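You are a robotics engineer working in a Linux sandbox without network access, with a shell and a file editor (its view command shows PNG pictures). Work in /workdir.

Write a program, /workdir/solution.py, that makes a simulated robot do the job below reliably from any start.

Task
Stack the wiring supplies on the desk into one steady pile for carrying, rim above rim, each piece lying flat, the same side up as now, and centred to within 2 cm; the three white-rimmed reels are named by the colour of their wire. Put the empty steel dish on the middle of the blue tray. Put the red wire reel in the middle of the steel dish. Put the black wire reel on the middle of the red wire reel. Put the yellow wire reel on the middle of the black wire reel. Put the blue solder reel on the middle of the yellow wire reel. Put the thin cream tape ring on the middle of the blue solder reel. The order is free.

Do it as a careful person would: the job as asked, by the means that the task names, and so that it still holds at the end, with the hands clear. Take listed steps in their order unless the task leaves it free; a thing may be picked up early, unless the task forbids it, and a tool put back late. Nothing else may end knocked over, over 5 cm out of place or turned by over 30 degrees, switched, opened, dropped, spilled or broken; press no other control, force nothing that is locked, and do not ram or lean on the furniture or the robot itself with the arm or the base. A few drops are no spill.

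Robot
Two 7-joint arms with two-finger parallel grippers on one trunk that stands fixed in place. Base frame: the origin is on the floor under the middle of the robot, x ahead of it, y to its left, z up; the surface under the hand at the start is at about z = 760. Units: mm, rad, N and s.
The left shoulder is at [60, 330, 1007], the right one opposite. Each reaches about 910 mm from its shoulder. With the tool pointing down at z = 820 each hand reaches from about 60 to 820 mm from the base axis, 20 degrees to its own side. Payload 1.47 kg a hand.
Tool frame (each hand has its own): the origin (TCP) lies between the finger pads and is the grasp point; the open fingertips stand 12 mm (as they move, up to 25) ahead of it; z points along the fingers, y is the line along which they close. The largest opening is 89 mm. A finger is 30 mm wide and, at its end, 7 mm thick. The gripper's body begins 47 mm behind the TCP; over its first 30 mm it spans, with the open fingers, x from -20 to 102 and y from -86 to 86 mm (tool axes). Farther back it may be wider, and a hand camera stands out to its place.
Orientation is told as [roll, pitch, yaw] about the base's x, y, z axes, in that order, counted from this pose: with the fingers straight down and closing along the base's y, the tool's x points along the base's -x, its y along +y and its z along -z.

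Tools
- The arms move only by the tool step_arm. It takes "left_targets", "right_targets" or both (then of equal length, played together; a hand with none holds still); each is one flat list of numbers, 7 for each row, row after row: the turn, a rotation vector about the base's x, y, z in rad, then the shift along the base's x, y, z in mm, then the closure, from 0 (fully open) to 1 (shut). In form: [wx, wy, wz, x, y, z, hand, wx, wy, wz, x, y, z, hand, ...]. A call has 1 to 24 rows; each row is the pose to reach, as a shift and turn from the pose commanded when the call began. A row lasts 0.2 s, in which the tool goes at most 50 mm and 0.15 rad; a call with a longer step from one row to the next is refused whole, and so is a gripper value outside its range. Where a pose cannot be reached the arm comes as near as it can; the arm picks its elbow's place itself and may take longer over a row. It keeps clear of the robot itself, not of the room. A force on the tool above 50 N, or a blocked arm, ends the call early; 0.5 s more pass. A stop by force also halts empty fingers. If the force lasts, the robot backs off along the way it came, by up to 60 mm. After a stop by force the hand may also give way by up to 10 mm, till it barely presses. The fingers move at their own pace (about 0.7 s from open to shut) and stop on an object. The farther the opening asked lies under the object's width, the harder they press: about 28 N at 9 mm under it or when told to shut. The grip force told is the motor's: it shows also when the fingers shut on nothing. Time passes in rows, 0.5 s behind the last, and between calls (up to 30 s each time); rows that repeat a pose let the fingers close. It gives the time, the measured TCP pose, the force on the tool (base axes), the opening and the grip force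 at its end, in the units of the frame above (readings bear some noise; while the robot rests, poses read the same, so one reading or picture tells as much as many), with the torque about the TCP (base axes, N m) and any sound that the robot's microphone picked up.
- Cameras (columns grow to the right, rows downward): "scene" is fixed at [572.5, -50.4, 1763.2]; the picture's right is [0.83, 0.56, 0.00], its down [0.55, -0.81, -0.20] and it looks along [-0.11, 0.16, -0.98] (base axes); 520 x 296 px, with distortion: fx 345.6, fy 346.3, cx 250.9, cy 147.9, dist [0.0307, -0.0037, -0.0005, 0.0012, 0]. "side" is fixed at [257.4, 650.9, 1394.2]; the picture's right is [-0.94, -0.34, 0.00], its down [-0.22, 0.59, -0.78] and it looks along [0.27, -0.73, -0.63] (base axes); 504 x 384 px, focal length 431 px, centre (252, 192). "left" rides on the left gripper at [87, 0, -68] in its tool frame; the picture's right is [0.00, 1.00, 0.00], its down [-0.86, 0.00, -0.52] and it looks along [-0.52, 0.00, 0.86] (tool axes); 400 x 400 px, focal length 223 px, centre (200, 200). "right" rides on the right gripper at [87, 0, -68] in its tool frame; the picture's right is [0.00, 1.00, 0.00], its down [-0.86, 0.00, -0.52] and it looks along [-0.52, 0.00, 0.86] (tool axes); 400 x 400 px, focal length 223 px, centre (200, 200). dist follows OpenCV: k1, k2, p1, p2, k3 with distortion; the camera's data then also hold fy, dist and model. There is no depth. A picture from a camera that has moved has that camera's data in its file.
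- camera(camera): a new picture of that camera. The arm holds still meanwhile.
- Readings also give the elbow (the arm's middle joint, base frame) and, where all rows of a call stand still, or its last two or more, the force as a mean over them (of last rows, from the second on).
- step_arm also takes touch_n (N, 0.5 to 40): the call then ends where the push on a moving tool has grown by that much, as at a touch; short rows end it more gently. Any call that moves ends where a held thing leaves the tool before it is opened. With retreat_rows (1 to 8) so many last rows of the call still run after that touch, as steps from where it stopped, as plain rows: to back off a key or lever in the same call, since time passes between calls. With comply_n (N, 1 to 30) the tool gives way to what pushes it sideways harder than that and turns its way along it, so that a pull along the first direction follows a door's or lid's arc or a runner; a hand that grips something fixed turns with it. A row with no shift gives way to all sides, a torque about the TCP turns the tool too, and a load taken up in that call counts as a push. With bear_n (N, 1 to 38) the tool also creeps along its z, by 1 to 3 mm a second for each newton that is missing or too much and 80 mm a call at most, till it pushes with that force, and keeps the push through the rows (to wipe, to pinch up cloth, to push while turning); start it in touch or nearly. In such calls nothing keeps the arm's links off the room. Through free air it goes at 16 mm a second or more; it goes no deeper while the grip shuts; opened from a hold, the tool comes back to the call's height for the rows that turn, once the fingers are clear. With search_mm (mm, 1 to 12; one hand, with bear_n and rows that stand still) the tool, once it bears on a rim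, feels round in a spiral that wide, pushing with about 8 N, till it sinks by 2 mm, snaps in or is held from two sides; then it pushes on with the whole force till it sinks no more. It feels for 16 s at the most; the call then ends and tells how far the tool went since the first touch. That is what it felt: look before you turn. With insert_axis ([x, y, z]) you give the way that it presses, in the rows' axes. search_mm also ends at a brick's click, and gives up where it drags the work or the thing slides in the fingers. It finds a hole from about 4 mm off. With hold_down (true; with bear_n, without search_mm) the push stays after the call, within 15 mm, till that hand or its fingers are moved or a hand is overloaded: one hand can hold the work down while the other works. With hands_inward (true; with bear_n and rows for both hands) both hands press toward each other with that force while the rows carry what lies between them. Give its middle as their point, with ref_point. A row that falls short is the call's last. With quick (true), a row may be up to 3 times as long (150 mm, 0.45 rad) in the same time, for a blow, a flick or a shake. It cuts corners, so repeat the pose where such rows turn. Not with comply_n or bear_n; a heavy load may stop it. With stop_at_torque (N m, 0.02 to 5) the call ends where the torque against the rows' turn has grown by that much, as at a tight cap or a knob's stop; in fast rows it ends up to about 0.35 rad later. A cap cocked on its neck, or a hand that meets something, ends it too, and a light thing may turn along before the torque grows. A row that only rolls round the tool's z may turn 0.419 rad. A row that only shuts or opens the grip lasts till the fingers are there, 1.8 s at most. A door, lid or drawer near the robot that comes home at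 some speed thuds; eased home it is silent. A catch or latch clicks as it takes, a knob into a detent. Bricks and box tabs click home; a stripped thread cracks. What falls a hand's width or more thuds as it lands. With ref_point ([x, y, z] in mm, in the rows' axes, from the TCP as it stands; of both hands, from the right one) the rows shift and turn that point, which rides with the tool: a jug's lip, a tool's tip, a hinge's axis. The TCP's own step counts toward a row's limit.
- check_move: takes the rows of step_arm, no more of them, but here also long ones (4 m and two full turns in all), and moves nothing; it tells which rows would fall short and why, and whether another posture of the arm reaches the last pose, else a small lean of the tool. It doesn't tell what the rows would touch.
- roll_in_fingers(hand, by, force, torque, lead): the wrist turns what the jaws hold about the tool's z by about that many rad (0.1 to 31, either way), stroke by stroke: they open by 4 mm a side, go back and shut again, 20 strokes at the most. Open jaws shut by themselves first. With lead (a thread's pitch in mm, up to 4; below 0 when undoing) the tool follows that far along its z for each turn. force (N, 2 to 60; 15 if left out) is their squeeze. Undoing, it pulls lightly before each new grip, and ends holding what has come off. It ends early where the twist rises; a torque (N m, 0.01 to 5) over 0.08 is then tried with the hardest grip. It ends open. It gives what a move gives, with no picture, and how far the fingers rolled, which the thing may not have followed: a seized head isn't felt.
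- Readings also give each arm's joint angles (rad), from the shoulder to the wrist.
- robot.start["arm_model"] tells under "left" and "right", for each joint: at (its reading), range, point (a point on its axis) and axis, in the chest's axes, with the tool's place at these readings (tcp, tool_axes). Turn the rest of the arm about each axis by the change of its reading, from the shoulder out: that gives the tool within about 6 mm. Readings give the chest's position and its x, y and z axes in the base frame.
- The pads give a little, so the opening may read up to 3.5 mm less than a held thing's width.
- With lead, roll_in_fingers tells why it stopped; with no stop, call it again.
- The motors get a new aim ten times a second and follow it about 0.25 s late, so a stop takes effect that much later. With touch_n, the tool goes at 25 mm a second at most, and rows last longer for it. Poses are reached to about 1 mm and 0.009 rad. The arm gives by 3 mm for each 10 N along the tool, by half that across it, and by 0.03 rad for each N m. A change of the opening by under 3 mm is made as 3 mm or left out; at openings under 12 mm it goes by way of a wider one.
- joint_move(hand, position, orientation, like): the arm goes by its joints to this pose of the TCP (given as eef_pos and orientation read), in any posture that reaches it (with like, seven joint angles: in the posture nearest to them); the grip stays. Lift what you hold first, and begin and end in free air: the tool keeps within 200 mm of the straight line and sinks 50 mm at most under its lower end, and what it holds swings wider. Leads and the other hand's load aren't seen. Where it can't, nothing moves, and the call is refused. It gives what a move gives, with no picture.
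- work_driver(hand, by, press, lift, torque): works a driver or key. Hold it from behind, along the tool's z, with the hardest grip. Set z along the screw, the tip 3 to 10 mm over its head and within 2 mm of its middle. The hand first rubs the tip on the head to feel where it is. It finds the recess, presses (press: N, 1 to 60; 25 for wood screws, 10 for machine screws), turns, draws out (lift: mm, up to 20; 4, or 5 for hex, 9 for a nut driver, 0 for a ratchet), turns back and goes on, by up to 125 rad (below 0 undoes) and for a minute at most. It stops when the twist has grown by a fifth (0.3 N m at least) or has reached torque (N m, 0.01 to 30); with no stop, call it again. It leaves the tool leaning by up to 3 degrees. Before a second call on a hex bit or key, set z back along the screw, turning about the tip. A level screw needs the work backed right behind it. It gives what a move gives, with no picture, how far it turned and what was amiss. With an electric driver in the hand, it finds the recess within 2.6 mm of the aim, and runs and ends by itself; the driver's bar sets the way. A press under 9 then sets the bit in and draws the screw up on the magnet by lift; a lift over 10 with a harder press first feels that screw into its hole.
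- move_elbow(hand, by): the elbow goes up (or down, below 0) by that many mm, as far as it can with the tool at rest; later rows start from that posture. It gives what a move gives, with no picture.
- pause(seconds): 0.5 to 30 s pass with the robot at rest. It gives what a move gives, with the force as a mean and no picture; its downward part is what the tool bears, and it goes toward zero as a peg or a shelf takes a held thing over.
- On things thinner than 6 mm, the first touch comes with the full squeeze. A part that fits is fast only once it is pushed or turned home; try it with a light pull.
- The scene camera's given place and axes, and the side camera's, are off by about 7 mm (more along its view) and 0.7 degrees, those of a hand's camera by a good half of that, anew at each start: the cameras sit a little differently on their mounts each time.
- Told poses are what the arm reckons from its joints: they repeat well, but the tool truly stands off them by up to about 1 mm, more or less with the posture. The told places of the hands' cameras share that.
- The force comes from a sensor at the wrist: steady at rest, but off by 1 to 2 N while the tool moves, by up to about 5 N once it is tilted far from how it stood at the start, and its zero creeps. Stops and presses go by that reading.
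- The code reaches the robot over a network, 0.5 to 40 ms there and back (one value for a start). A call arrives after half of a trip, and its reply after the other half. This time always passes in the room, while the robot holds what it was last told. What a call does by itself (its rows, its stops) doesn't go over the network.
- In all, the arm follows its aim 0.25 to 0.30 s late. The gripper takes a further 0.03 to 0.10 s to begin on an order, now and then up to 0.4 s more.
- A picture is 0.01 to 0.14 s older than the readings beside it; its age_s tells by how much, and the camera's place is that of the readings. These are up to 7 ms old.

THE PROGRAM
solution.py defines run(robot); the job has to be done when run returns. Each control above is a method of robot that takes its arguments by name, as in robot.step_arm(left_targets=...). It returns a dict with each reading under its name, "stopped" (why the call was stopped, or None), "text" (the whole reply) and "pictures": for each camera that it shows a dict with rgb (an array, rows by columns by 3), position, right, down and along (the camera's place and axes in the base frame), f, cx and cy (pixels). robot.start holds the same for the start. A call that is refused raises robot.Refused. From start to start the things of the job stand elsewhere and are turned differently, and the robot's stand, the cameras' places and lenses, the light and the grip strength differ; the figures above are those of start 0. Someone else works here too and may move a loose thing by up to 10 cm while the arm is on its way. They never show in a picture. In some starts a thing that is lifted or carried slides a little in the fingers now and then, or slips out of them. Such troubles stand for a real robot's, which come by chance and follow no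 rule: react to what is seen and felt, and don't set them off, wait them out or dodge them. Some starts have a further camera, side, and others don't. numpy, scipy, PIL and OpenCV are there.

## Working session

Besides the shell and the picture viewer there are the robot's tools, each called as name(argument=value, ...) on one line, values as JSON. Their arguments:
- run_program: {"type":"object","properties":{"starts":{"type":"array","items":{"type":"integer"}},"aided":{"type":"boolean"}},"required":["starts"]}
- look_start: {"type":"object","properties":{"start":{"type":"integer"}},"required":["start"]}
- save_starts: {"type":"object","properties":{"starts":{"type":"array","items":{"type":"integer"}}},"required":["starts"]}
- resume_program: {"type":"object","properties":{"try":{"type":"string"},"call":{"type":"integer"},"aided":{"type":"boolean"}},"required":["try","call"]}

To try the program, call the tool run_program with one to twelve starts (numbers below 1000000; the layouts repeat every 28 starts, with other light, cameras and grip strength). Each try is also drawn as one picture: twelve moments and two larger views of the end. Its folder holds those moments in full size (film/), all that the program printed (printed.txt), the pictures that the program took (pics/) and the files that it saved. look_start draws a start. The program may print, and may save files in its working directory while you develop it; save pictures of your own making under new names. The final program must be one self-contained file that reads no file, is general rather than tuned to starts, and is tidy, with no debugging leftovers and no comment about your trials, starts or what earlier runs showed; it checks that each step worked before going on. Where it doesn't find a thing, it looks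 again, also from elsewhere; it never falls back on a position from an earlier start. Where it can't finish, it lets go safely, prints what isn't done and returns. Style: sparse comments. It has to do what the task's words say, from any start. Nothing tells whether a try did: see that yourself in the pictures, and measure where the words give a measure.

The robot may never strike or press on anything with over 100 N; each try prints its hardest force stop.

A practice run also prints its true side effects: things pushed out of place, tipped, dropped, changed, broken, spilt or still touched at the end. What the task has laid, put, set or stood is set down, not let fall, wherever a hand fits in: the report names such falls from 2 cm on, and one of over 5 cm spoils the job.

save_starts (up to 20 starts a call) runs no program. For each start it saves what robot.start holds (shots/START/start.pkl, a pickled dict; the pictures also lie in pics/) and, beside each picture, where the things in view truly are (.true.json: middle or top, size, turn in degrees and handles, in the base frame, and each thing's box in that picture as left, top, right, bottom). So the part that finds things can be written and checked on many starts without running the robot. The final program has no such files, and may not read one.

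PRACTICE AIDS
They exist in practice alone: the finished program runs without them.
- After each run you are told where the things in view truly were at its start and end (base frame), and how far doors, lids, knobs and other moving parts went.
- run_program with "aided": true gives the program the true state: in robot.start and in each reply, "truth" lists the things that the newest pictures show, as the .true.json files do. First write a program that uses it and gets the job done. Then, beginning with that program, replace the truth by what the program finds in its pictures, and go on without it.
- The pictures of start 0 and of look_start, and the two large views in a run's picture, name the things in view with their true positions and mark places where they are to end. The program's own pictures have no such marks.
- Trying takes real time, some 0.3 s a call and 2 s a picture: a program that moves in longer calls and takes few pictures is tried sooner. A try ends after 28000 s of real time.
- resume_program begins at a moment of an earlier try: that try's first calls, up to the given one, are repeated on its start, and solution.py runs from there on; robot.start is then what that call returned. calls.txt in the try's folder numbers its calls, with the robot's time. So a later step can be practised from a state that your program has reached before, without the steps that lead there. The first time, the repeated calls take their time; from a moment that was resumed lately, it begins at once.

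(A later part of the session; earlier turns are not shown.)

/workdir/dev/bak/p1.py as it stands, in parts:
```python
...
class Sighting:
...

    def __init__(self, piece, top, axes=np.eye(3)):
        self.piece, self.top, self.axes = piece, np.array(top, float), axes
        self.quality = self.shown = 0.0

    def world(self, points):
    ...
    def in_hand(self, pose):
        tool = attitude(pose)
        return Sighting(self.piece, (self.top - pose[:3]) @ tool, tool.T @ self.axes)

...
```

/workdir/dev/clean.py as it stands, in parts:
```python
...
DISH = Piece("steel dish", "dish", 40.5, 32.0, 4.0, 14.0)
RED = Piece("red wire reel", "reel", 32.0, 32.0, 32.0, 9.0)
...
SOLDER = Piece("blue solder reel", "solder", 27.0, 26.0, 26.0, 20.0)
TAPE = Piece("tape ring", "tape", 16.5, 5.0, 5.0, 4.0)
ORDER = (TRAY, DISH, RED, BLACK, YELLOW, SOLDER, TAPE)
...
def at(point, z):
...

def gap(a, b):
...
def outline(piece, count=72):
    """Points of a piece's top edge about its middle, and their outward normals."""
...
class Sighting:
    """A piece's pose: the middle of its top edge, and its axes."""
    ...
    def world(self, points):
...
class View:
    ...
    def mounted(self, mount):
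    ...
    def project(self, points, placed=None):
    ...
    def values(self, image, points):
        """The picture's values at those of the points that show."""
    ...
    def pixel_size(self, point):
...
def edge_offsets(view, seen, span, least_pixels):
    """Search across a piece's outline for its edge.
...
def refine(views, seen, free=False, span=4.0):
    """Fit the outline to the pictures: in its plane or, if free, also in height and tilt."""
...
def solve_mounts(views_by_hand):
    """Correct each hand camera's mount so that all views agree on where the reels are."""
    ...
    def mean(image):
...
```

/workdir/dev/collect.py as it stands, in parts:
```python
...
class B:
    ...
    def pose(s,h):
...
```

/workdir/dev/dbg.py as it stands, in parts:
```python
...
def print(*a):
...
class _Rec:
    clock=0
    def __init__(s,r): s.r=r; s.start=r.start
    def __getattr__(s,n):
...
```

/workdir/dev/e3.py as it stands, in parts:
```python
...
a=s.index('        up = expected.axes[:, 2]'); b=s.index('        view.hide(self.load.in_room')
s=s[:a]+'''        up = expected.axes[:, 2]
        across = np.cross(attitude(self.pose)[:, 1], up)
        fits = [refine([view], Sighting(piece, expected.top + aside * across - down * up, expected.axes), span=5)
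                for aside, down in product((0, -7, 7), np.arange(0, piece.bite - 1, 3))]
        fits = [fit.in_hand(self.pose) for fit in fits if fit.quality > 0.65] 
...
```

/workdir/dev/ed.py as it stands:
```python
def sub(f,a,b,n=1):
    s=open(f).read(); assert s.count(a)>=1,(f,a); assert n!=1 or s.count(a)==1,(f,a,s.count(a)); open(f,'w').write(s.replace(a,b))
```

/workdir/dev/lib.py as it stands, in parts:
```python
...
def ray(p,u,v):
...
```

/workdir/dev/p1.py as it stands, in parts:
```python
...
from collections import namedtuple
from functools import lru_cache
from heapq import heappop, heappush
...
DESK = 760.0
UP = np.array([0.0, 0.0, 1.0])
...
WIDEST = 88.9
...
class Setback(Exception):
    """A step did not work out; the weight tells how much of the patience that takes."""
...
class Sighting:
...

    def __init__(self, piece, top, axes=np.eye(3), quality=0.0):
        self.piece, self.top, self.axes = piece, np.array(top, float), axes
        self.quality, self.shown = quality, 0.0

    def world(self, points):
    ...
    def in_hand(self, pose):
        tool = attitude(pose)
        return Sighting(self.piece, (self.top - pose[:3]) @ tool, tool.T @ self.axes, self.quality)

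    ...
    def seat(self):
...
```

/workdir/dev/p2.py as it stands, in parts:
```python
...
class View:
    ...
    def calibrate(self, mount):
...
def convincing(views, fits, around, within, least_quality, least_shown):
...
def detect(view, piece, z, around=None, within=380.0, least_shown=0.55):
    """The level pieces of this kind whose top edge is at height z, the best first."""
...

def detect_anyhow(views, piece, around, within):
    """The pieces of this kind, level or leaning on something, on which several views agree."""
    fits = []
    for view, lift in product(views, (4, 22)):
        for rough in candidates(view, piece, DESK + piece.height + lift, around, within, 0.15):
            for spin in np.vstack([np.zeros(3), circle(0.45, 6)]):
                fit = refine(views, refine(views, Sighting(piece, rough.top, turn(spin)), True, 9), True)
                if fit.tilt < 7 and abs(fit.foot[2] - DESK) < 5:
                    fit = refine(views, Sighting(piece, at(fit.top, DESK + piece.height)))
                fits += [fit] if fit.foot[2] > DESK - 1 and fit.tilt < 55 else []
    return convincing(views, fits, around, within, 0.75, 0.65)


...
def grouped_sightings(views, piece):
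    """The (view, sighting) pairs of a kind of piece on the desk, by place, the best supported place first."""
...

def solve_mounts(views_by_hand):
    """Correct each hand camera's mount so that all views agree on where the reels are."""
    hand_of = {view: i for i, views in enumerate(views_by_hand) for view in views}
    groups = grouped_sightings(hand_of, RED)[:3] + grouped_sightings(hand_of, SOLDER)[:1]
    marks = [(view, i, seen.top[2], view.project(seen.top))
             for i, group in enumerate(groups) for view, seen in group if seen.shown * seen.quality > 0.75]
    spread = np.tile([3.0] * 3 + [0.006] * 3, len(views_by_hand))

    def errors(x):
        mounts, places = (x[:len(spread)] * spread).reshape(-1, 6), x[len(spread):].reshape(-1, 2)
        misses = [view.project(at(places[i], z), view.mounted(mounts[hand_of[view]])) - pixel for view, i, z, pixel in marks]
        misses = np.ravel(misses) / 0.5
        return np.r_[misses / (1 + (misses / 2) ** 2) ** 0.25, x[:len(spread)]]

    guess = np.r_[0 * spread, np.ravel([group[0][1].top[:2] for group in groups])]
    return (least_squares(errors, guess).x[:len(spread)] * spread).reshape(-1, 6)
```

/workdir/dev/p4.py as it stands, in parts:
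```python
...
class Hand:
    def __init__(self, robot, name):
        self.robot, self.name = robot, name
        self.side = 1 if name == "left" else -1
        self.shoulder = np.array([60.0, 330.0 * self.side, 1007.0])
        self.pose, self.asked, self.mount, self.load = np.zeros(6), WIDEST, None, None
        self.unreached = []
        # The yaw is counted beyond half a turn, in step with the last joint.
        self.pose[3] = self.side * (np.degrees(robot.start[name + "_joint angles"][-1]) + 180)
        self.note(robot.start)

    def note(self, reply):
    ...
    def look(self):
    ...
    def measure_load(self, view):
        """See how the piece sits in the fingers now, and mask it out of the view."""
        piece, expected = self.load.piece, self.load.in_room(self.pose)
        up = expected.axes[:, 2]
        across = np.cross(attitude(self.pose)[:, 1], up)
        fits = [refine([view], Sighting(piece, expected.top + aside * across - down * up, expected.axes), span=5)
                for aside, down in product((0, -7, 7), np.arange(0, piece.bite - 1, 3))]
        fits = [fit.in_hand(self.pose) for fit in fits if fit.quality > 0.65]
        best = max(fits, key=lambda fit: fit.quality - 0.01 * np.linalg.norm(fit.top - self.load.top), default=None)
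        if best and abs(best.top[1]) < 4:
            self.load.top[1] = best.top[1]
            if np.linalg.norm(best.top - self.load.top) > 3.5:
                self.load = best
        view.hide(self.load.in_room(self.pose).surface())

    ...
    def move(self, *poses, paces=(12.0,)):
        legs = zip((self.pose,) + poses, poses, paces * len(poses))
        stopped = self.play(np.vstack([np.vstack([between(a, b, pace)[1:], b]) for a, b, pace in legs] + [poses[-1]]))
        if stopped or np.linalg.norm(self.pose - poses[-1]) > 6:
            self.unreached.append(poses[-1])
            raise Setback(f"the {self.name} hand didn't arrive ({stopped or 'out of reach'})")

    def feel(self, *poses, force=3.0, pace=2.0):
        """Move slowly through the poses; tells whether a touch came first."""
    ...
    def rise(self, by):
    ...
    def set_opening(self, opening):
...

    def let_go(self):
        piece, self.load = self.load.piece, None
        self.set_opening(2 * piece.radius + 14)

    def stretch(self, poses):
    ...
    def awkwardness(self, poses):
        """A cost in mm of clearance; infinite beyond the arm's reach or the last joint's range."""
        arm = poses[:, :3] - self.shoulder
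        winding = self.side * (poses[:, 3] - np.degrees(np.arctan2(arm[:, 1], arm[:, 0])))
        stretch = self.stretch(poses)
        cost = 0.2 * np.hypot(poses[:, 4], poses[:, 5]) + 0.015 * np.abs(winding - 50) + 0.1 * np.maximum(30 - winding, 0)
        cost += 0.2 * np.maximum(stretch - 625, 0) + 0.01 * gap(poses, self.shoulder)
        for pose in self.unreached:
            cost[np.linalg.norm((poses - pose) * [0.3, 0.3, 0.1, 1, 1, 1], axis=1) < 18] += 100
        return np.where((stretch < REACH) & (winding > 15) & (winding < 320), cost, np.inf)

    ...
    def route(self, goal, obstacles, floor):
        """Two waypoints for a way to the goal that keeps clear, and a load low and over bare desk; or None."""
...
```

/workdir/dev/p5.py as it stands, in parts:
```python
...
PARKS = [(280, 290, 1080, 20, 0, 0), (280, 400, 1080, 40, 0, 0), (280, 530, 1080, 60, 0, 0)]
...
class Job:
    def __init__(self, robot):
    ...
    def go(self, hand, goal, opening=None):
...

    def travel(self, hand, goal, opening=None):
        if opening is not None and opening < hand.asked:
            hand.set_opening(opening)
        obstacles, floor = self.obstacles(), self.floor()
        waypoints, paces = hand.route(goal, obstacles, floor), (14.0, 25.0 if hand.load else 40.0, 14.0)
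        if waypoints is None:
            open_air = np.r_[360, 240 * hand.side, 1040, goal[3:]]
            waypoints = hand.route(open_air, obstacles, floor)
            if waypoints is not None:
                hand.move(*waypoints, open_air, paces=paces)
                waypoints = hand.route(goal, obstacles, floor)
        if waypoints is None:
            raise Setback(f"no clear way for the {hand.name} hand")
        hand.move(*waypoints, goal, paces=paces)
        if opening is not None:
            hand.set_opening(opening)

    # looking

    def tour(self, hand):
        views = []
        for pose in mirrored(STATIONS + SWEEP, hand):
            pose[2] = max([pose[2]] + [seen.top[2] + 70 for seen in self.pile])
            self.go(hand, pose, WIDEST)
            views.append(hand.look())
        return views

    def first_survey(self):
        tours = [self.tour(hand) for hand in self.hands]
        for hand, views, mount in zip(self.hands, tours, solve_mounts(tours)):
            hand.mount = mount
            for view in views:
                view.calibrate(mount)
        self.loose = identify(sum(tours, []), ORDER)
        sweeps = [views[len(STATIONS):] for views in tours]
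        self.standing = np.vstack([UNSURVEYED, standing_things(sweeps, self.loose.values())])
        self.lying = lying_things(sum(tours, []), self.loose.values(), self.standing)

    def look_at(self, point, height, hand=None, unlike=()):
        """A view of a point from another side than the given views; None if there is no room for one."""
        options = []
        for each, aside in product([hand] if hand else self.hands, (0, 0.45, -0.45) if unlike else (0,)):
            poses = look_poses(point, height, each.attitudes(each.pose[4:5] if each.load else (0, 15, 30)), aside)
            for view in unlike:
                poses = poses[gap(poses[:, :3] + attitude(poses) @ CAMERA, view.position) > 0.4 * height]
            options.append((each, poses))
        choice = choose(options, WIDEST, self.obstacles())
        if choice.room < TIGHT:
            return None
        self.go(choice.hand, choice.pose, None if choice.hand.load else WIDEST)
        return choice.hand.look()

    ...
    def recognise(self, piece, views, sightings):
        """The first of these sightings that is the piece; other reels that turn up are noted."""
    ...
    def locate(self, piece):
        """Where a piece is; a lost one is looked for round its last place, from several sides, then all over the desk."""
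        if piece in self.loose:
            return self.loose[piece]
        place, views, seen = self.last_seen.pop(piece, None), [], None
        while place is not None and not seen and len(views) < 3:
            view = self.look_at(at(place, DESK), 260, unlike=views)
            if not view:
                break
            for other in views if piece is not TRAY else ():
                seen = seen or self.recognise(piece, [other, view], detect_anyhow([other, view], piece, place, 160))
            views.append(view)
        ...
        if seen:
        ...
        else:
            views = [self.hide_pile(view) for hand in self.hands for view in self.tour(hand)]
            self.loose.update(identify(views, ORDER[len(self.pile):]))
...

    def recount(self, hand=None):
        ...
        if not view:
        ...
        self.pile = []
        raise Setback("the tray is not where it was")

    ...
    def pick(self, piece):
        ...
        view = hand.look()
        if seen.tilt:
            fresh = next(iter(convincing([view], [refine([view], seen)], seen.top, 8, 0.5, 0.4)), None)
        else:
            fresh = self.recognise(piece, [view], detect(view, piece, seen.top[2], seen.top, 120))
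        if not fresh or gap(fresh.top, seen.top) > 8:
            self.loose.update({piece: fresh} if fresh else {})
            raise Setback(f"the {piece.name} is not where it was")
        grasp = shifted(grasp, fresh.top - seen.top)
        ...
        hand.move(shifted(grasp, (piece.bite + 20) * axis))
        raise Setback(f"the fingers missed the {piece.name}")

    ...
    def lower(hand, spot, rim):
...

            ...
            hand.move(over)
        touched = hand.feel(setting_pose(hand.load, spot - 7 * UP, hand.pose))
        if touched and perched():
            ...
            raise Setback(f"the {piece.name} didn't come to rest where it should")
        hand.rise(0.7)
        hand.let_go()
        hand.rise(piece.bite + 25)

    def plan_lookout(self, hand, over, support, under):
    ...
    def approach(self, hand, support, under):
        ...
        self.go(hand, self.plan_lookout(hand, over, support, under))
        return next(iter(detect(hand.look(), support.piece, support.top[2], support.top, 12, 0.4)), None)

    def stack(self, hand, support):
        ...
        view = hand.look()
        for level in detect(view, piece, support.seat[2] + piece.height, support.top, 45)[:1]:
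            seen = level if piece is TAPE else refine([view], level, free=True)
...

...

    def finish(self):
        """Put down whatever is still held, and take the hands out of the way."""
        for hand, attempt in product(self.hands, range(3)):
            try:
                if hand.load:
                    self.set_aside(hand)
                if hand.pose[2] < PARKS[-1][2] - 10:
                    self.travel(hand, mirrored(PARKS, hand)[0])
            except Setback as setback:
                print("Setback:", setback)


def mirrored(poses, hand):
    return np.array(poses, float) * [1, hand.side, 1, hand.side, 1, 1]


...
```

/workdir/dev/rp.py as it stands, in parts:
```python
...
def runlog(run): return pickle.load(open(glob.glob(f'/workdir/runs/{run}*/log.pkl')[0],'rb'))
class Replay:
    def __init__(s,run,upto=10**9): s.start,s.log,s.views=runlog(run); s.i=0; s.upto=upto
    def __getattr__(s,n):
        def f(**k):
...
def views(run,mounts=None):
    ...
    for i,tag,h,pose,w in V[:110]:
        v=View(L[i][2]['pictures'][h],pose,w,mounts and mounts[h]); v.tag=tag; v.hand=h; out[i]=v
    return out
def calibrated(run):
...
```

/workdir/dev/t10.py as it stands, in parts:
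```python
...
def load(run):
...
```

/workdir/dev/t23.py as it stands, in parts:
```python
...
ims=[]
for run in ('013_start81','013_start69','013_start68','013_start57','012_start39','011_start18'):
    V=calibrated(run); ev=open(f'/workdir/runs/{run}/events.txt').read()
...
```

View /workdir/dev/o.png

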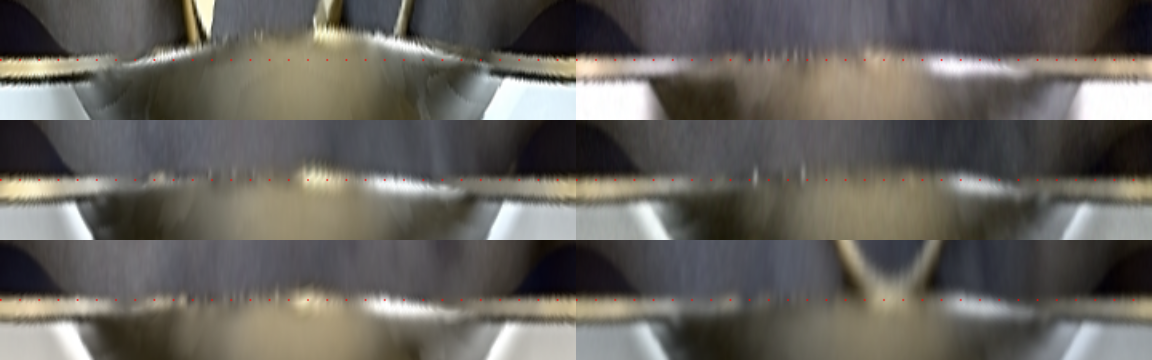

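```bash
cd /workdir/dev; cat > t24.py <<'E'
from rp import *
# full calibration from outline edges, with true places, with and without a focal factor
T={'013_start81':[(614,-15),(424,-220),(647,-154)],'013_start57':[(604,-1),(510,-190),(597,-160)],'013_start68':[(571,20),(460,-140),(634,-99)]}
for run,places in T.items():
    V=calibrated(run); tours=[[v for v in list(V.values())[:24] if v.hand==h] for h in('right','left')]; M=solve_mounts(tours)
    for tour,m in zip(tours,M):
        obs=[]
        for v in tour:
            for k,p in enumerate(places):
                f=refine([v],Sighting(RED,[*p,792]))
                if f.quality>.85 and f.shown>.9:
                    t=edge_offsets(v,f,2,2); ok=t[:,1]>0; P,N=outline(RED); obs.append((v,k,v.project(f.world(P+t[:,2:3]*N)[ok])))
        def res(x,nf):
            out=[]
            for v,k,px in obs:
                pos,ax=v.mounted(x[:6]*[1,1,1,.001,.001,.001]); ray=np.c_[(px-v.centre)/v.focal/(1+x[6]*.01*nf),np.ones(len(px))]@ax; W=pos+ray*((792-pos[2])/ray[:,2:])
                out.append((gap(W,places[k])-32)/v.pixel_size(at(places[k],792))-x[7])
            return np.r_[np.concatenate(out),x[6]*1e-3]
        r0=least_squares(res,np.zeros(8),args=(0,),loss='soft_l1',f_scale=.4); r1=least_squares(res,np.zeros(8),args=(1,),loss='soft_l1',f_scale=.4)
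        print(run,tour[0].hand,len(obs),'own',m*[1,1,1,1e3,1e3,1e3],'\n    truth',r0.x,'%.0f'%r0.cost,'with f',r1.x,'%.0f'%r1.cost)
    print({k:v for k,v in runlog(run)[1][2][2]['pictures']['right'].items() if k in('f','fy','cx','cy','dist')}) if runlog(run)[1][2][0]=='camera' else 0
    del V
E
timeout 400 python3 t24.py
```

```text
013_start81 right 17 own [ 1.2 -1.5  3.4 -2.2  0.6 -1. ] 
    truth [ 2.8 -1.1  3.4 -3.6  3.6 -0.1 -0.   0.3] 36 with f [ 2.8 -1.8  1.1 -1.   3.9 -0.2  1.   0.3] 32
013_start81 left 6 own [-2.2 -1.8 12.1  1.3  4.2 -0.3] 
    truth [-2.8 -3.2 12.2  6.3  0.4  0.5  0.   0.1] 40 with f [-2.7 -3.3 11.6  7.   0.8  0.4  0.3  0.1] 40
{'f': 222.9, 'cx': 200.0, 'cy': 200.0}
013_start57 right 15 own [-4.2 -3.3  1.9  1.   3.7 -1.9] 
    truth [-4.1 -3.   2.1  1.5  6.1  0.   0.   0.4] 58 with f [-4.1 -3.5  0.3  3.5  6.   0.   0.7  0.4] 57
013_start57 left 9 own [-4.5  1.2 -1.1  0.6 -4.  12.6] 
    truth [-4.6  0.1 -2.2  5.5 -2.5 13.1  0.   0.6] 88 with f [-4.5 -0.3 -4.5  7.5 -2.  12.7  1.1  0.7] 85
{'f': 222.9, 'cx': 200.0, 'cy': 200.0}
013_start68 right 15 own [-0.2 -1.8 -0.4  3.8  3.   2.2] 
    truth [ 0.3 -1.1 -0.6  2.6  6.3  3.7  0.   0.5] 65 with f [ 0.6 -0.1  2.4 -1.2  7.5  3.8 -1.3  0.5] 61
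013_start68 left 9 own [-1.4 -7.3 -2.4  1.5 -4.3 -2.2] 
    truth [-2.  -6.8 -3.1 -1.6 -5.6 -5.   0.   0.6] 144 with f [-1.4 -7.8 -7.5  3.2 -2.8 -5.3  2.   0.6] 142
{'f': 222.9, 'cx': 200.0, 'cy': 200.0}
```

```bash
cd /workdir/dev; cat lib.py | head -30; cat > e5.py <<'E'
from ed import sub
sub('p2.py','grouped_sightings(hand_of, RED)[:3] + grouped_sightings(hand_of, SOLDER)[:1]','[group for piece, count in MARKS for group in grouped_sightings(hand_of, piece)[:count]]')
sub('p2.py','spread = np.tile([3.0] * 3 + [0.006] * 3','spread = np.tile(SPREAD')
sub('p2.py','if seen.shown * seen.quality > 0.75]','if seen.shown * seen.quality > GOOD]')
sub('p2.py','def solve_mounts','MARKS=((RED,3),(SOLDER,1)); SPREAD=[3.0]*3+[0.006]*3; GOOD=0.75\ndef solve_mounts')
E
python3 e5.py; cat > t25.py <<'E'
import rp
from rp import *
import re
def run_one(run):
    V=views(run); allv=list(V.values()); tours=[[v for v in allv[:24] if v.hand==h] for h in('right','left')]
    ev=open(f'/workdir/runs/{run}/events.txt').read(); close=[]
    for m in re.finditer(r"\[(\d+) t\d+\] recognise \('([a-z ]+)', 1, \((\[.*?\])",ev):
        i=int(m.group(1))-1
        if i in V and V[i].tag=='pick' and 'tape' not in m.group(2): close.append((V[i],Sighting(next(p for p in ORDER if p.name==m.group(2)),eval(m.group(3)))))
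    out=[]
    for name,marks,spread,good,n in (('old',((RED,3),(SOLDER,1)),[3.]*3+[.006]*3,.75,1),('2x',((RED,3),(SOLDER,1)),[3.,3,6]+[.006]*3,.75,2),('2x+dish',((RED,3),(SOLDER,1),(DISH,1)),[3.,3,6]+[.006]*3,.75,2),('2x+dish+tape',((RED,3),(SOLDER,1),(DISH,1),(TAPE,1)),[3.,3,6]+[.006]*3,.75,2)):
        rp.MARKS,rp.SPREAD,rp.GOOD=marks,spread,good
        for v in allv[:24]: v.calibrate(None)
        for _ in range(n):
            M=dict(zip(('right','left'),solve_mounts(tours)))
            for v in allv[:24]+[v for v,_ in close]: v.calibrate(M[v.hand])
        F=[(refine([v],s),refine([v],s,True)) for v,s in close]
        out.append([np.min([a.quality for a,b in F]),np.mean([abs(b.top[2]-a.top[2]) for a,b in F]),np.max([abs(b.top[2]-a.top[2]) for a,b in F]),M['right'][2],M['left'][2]])
    print(run,' | '.join('%.2f %.1f %.1f [%.1f %.1f]'%tuple(o) for o in out),flush=True)
for run in sys.argv[1:]: run_one(run)
E
timeout 550 python3 t25.py 013_start81 013_start57 013_start68 013_start73 012_start39 012_start29 012_start5 011_start18
```

```text
import json,pickle,glob,sys,os
import numpy as np, cv2
from scipy.spatial.transform import Rotation as Rot
def truth(s):
    T={}
    for f in sorted(glob.glob(f'/workdir/shots/{s}/pics/*.true.json'),key=lambda f:('scene' not in f,'side' not in f)):
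        for t in json.load(open(f))['things']:
            T.setdefault((t['name'],tuple(t['centre'])),t)
    return list(T.values())
def start(s): return pickle.load(open(f'/workdir/shots/{s}/start.pkl','rb'))
def project(p,P):
    d=np.asarray(P,float)-p['position']
    z=d@p['along']; x=d@p['right']/z; y=d@p['down']/z
    if 'dist' in p:
        k1,k2,p1,p2,k3=p['dist']; r=x*x+y*y; g=1+k1*r+k2*r*r+k3*r**3
        x,y=x*g+2*p1*x*y+p2*(r+2*x*x), y*g+p1*(r+2*y*y)+2*p2*x*y
    return np.stack([p['f']*x+p['cx'],p.get('fy',p['f'])*y+p['cy']],-1)
def ray(p,u,v):
    return p['along']+(u-p['cx'])/p['f']*p['right']+(v-p['cy'])/p.get('fy',p['f'])*p['down']
def rect(p,z,x0,x1,y0,y1,res):
    X,Y=np.meshgrid(np.arange(x1,x0,-res),np.arange(y1,y0,-res),indexing='ij')
    uv=project(p,np.stack([X,Y,X*0+z],-1)).astype(np.float32)
    return cv2.remap(p['rgb'],uv[...,0]-.5,uv[...,1]-.5,cv2.INTER_CUBIC)
013_start81 0.57 1.1 2.7 [3.4 9.6] | 0.92 0.1 0.2 [3.5 12.2] | 0.92 0.2 0.2 [3.6 12.1] | 0.93 0.1 0.1 [3.7 12.2]
013_start57 0.94 1.1 1.6 [1.7 -1.0] | 0.96 1.0 1.3 [1.9 -1.2] | 0.93 1.0 1.3 [1.9 -1.1] | 0.94 0.9 1.4 [1.9 -1.0]
013_start68 0.94 1.0 1.5 [-0.4 -2.0] | 0.92 1.3 1.7 [-0.4 -2.4] | 0.92 1.3 1.7 [-0.4 -2.4] | 0.92 0.8 1.2 [-0.3 -1.5]
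013_start73 0.76 1.7 3.1 [-0.0 4.3] | 0.93 0.4 1.1 [0.3 6.1] | 0.93 0.5 1.2 [0.3 6.0] | 0.92 0.5 0.7 [0.2 6.7]
012_start39 0.96 1.4 3.5 [3.0 0.3] | 0.97 1.1 3.1 [3.4 0.4] | 0.97 1.2 3.2 [3.3 0.4] | 0.96 1.2 3.2 [3.3 0.7]
012_start29 0.90 0.8 1.1 [-6.4 5.1] | 0.90 1.0 1.2 [-6.6 5.2] | 0.90 1.0 1.2 [-6.7 5.1] | 0.90 1.0 1.2 [-6.7 5.2]
012_start5 0.96 0.3 0.5 [1.5 -2.4] | 0.96 0.4 0.7 [1.5 -2.5] | 0.96 0.4 0.7 [1.5 -2.5] | 0.93 0.5 1.0 [1.4 -1.8]
011_start18 0.92 0.9 1.4 [3.4 4.0] | 0.92 0.8 1.4 [3.4 4.2] | 0.92 0.8 1.4 [3.4 4.2] | 0.90 0.8 1.3 [3.5 4.2]
```

```bash
cd /workdir/dev; cat > e6.py <<'E'
from ed import sub
sub('p2.py','''MARKS=((RED,3),(SOLDER,1)); SPREAD=[3.0]*3+[0.006]*3; GOOD=0.75
''','')
sub('p2.py','[group for piece, count in MARKS for group in grouped_sightings(hand_of, piece)[:count]]','[group for piece, count in ((RED, 3), (SOLDER, 1), (DISH, 1)) for group in grouped_sightings(hand_of, piece)[:count]]')
sub('p2.py','np.tile(SPREAD','np.tile([3.0, 3.0, 6.0, 0.006, 0.006, 0.006]')
sub('p2.py','> GOOD]','> 0.75]')
sub('p2.py','''def detect_anyhow''','''def confirm(view, expected, within):
    """The pieces of this kind near an expected one; right at its place, a poorer fit will do."""
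    there = convincing([view], [refine([view], expected)], expected.top, 8, 0.5, 0.35)
    return there + ([] if expected.tilt else detect(view, expected.piece, expected.top[2], expected.top, within, 0.45))


def detect_anyhow''')
sub('p4.py','''        fits = [fit.in_hand(self.pose) for fit in fits if fit.quality > 0.65]
        best = max(fits, key=lambda fit: fit.quality - 0.01 * np.linalg.norm(fit.top - self.load.top), default=None)
        if best and abs(best.top[1]) < 4:
''','''        best = max(fits, key=lambda fit: fit.quality - 0.016 * np.linalg.norm(fit.top - expected.top))
        if best.quality > 0.7 and abs(best.in_hand(self.pose).top[1]) < 4:
            best = best.in_hand(self.pose)
''')
sub('p1.py','''    def __init__(self, piece, top, axes=np.eye(3), quality=0.0):
        self.piece, self.top, self.axes = piece, np.array(top, float), axes
        self.quality, self.shown = quality, 0.0
''','''    def __init__(self, piece, top, axes=np.eye(3)):
        self.piece, self.top, self.axes = piece, np.array(top, float), axes
        self.quality = self.shown = 0.0
''')
sub('p1.py','tool.T @ self.axes, self.quality)','tool.T @ self.axes)')
sub('p1.py','from functools','from contextlib import suppress\nfrom functools')
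sub('p4.py','self.unreached = []','self.failed_poses, self.cramped = [], True')
sub('p4.py','            self.unreached.append(poses[-1])\n','            self.failed_poses.append(poses[-1])\n            self.cramped = not stopped\n')
sub('p4.py','for pose in self.unreached:','for pose in self.failed_poses:')
sub('p4.py','< 18] += 100','< 18] += 30')
sub('p4.py','''    def let_go(self):
        piece, self.load = self.load.piece, None
        self.set_opening(2 * piece.radius + 14)
''','''    def raise_elbow(self):
        with suppress(self.robot.Refused):
            self.note(self.robot.move_elbow(hand=self.name, by=150))
        self.cramped = False

    def let_go(self):
        self.rise(0.7)
        piece, self.load = self.load.piece, None
        self.set_opening(2 * piece.radius + 14)
        self.rise(piece.bite + 25)

    def put_straight_down(self):
        self.feel(np.r_[at(self.pose, DESK), self.pose[3:]], pace=5.0)
        self.let_go()
''')
sub('p5.py','''        hand.rise(0.7)
        hand.let_go()
        hand.rise(piece.bite + 25)
''','''        hand.let_go()
''')
sub('p5.py','spot - 7 * UP, hand.pose))','spot - (7 + piece.bite) * UP, hand.pose))')
s=open('p5.py').read()
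a=s.index('    def travel('); b=s.index('    # looking')
s=s[:a]+'''    def travel(self, hand, goal, opening=None):
        opening = hand.asked if hand.load or opening is None else opening
        hand.set_opening(min(opening, hand.asked))
        obstacles, floor = self.obstacles(), self.floor()
        paces = (14.0, 25.0 if hand.load else 40.0, 14.0)
        waypoints = None if hand.cramped else hand.route(goal, obstacles, floor)
        if waypoints is None:
            open_air = np.r_[330, 270 * hand.side, 1050, 20 * hand.side, goal[4:]]
            waypoints = hand.route(open_air, obstacles, floor)
            if waypoints is not None:
                hand.move(*waypoints, open_air, paces=paces)
                hand.raise_elbow()
            waypoints = hand.route(goal, obstacles, floor)
        if waypoints is None:
            hand.failed_poses.append(goal)
            raise Setback(f"no clear way for the {hand.name} hand")
        hand.move(*waypoints, goal, paces=paces)
        hand.set_opening(opening)

'''+s[b:]
a=s.index('    def finish('); b=s.index('def mirrored')
s=s[:a]+'''    def finish(self):
        """Put down whatever is still held, and take the hands out of the way."""
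        for hand, put_down in product(self.hands, (self.set_aside, self.set_aside, Hand.put_straight_down)):
            with suppress(Setback):
                if hand.load:
                    put_down(hand)
                if hand.pose[2] < PARKS[0][2] - 10:
                    self.travel(hand, mirrored(PARKS, hand)[0])


'''+s[b:]
open('p5.py','w').write(s)
sub('p5.py','''            self.go(hand, pose, WIDEST)
            views.append(hand.look())
''','''            with suppress(Setback):
                self.go(hand, pose, WIDEST)
            views.append(hand.look())
''')
sub('p5.py','''        for hand, views, mount in zip(self.hands, tours, solve_mounts(tours)):
            hand.mount = mount
            for view in views:
                view.calibrate(mount)
''','''        for _ in range(2):
            for hand, views, mount in zip(self.hands, tours, solve_mounts(tours)):
                hand.mount = mount
                for view in views:
                    view.calibrate(mount)
''')
sub('p5.py','None if choice.hand.load else WIDEST)','WIDEST)')
sub('p5.py','for hand in self.hands for view in self.tour(hand)]','for hand in self.hands if not hand.load for view in self.tour(hand)]')
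sub('p5.py','''        if seen.tilt:
            fresh = next(iter(convincing([view], [refine([view], seen)], seen.top, 8, 0.5, 0.4)), None)
        else:
            fresh = self.recognise(piece, [view], detect(view, piece, seen.top[2], seen.top, 120))
        if not fresh or gap(fresh.top, seen.top) > 8:
            self.loose.update({piece: fresh} if fresh else {})
''','''        fresh = self.recognise(piece, [view], confirm(view, seen, 120))
        if not fresh or gap(fresh.top, seen.top) > 8:
            if fresh:
                self.loose[piece] = fresh
            else:
                hand.failed_poses.append(grasp)
''')
sub('p5.py','''        raise Setback(f"the fingers missed''','''        hand.failed_poses.append(grasp)
        raise Setback(f"the fingers missed''')
sub('p5.py','''        return next(iter(detect(hand.look(), support.piece, support.top[2], support.top, 12, 0.4)), None)
''','''        for seen in confirm(hand.look(), support, 12):
            return seen
        hand.failed_poses.append(hand.pose)
        return None
''')
sub('p5.py','detect(view, piece, support.seat[2] + piece.height, support.top, 45)[:1]','confirm(view, Sighting(piece, support.seat + piece.height * UP), 45)[:1]')
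sub('p5.py','''        raise Setback("the tray is not where it was")''','''        raise Setback("the tray is not where it was")''')
sub('dbg.py',"s.start=r.start","s.start=r.start; s.Refused=r.Refused")
sub('rp.py',"class Replay:\n","class Replay:\n    Refused=KeyError\n")
E
python3 e6.py; ./build.sh; cp p5.py /tmp/p5; timeout 200 python3 t20.py 013_start69 012_start39 | cut -c1-130 | head -30 | grep -v "\] \[.*xx"; grep -n "failed_poses" p?.py | wc -l
```

```text
1319 ../solution.py

 steel  [0.5 0.  0.7] [0.5 1.7 0.7] [0.5 1.8 0.7] [0.5 1.9 0.7] 
 red wi [ 0.3  0.  11.2] [ 0.3 -0.7 11.2] [ 0.3 -0.5 11.2] [ 0.3 -0.6 11.2] 
 black  [ 0.4  0.  -4.3] [ 0.4 -0.5 -4.3] [ 0.4 -0.5 -4.3] [ 0.4 -0.5 -4.3] [ 0.4 -0.5 -4.3] [ 0.4  0.  -4.3] [ 0.4  0.  -4.3] 
 yellow [ 0.7  0.  -3.8] [ 0.7 -0.4 -3.8] [ 0.7 -0.3 -3.8] [ 0.7 -0.4 -3.8] 
 tape r [-0.1  0.  20.3] [-0.1  0.  20.3] [-0.1  0.  20.3] [-0.1  0.  20.3] 
 blue s [5.9 0.  3.1] [5.9 0.  3.1] [5.9 0.  3.1] [5.9 0.  3.1] [5.9 0.  3.1] [5.9 0.  3.1] [5.9 0.  3.1] [5.9 0.  3.1] [5.9 0.  3
7Traceback (most recent call last):
  File "/workdir/dev/t20.py", line 10, in <module>
    v=V[int(e[1:e.index(' ')])-1]; h.pose=v.pose; h.measure_load(v); print(h.load.top,end=' ')
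      ~^^^^^^^^^^^^^^^^^^^^^^^^^^
KeyError: 298
```

```bash
cd /workdir; ls; ls dev; wc -l dev/p*.py solution.py; cat dev/build.sh
```

```text
dev
pics
runs
shots
solution.py
start0
a.txt
b.txt
bak
base.py
base2.py
build.sh
c1.py
c2.py
c3.py
c4.py
clean.py
cloud0.pkl
cloud1.pkl
cloud10.pkl
cloud11.pkl
cloud13.pkl
cloud16.pkl
cloud18.pkl
cloud20.pkl
cloud21.pkl
cloud25.pkl
cloud5.pkl
cloud6.pkl
col.npy
collect.py
dbg.py
e1.py
e2.py
e3.py
e4.py
e5.py
e6.py
ed.py
ev.sh
kin.py
lib.py
m_left.png
m_scene.png
m_side.png
map_009_start29.pkl
map_009_start39.pkl
map_009_start48.pkl
map_009_start53.pkl
map_011_start18.pkl
map_011_start53.pkl
map_012_start29.pkl
map_012_start39.pkl
map_012_start5.pkl
mont.py
o.png
o2.png
o_009_start29.png
o_009_start39.png
o_009_start48.png
o_009_start53.png
o_011_start18.png
o_011_start53.png
o_012_start29.png
o_012_start39.png
o_012_start5.png
p1.py
p1_old.py
p2.py
p2_b.py
p2_old.py
p3.py
p4.py
p4_b.py
p5.py
p5_b.py
r1.py
raw_009_start29.pkl
raw_009_start53.pkl
reels.pkl
rp.py
s2.py
srch.py
srch2.py
st1.py
summ.py
t1.py
t10.py
t11.py
t12.py
t13.py
t14.py
t15.py
t16.py
t17.py
t18.py
t19.py
t2.py
t20.py
t21.py
t22.py
t23.py
t24.py
t25.py
t3.py
t4.py
t5.py
t6.py
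t7.py
t8.py
t9.py
tv.py
v1.py
v2.py
v3.py
   187 dev/p1.py
   111 dev/p1_old.py
   288 dev/p2.py
   263 dev/p2_b.py
   232 dev/p2_old.py
   111 dev/p3.py
   227 dev/p4.py
   198 dev/p4_b.py
   456 dev/p5.py
   352 dev/p5_b.py
  1319 solution.py
  3744 total
#!/bin/bash
cd /workdir/dev; cat p1.py p2.py p3.py p4.py p5.py > clean.py
if [ "$1" = clean ]; then cp clean.py ../solution.py; else cat clean.py dbg.py > ../solution.py; fi
python3 -c "import ast;ast.parse(open('../solution.py').read())"; wc -l ../solution.py
```

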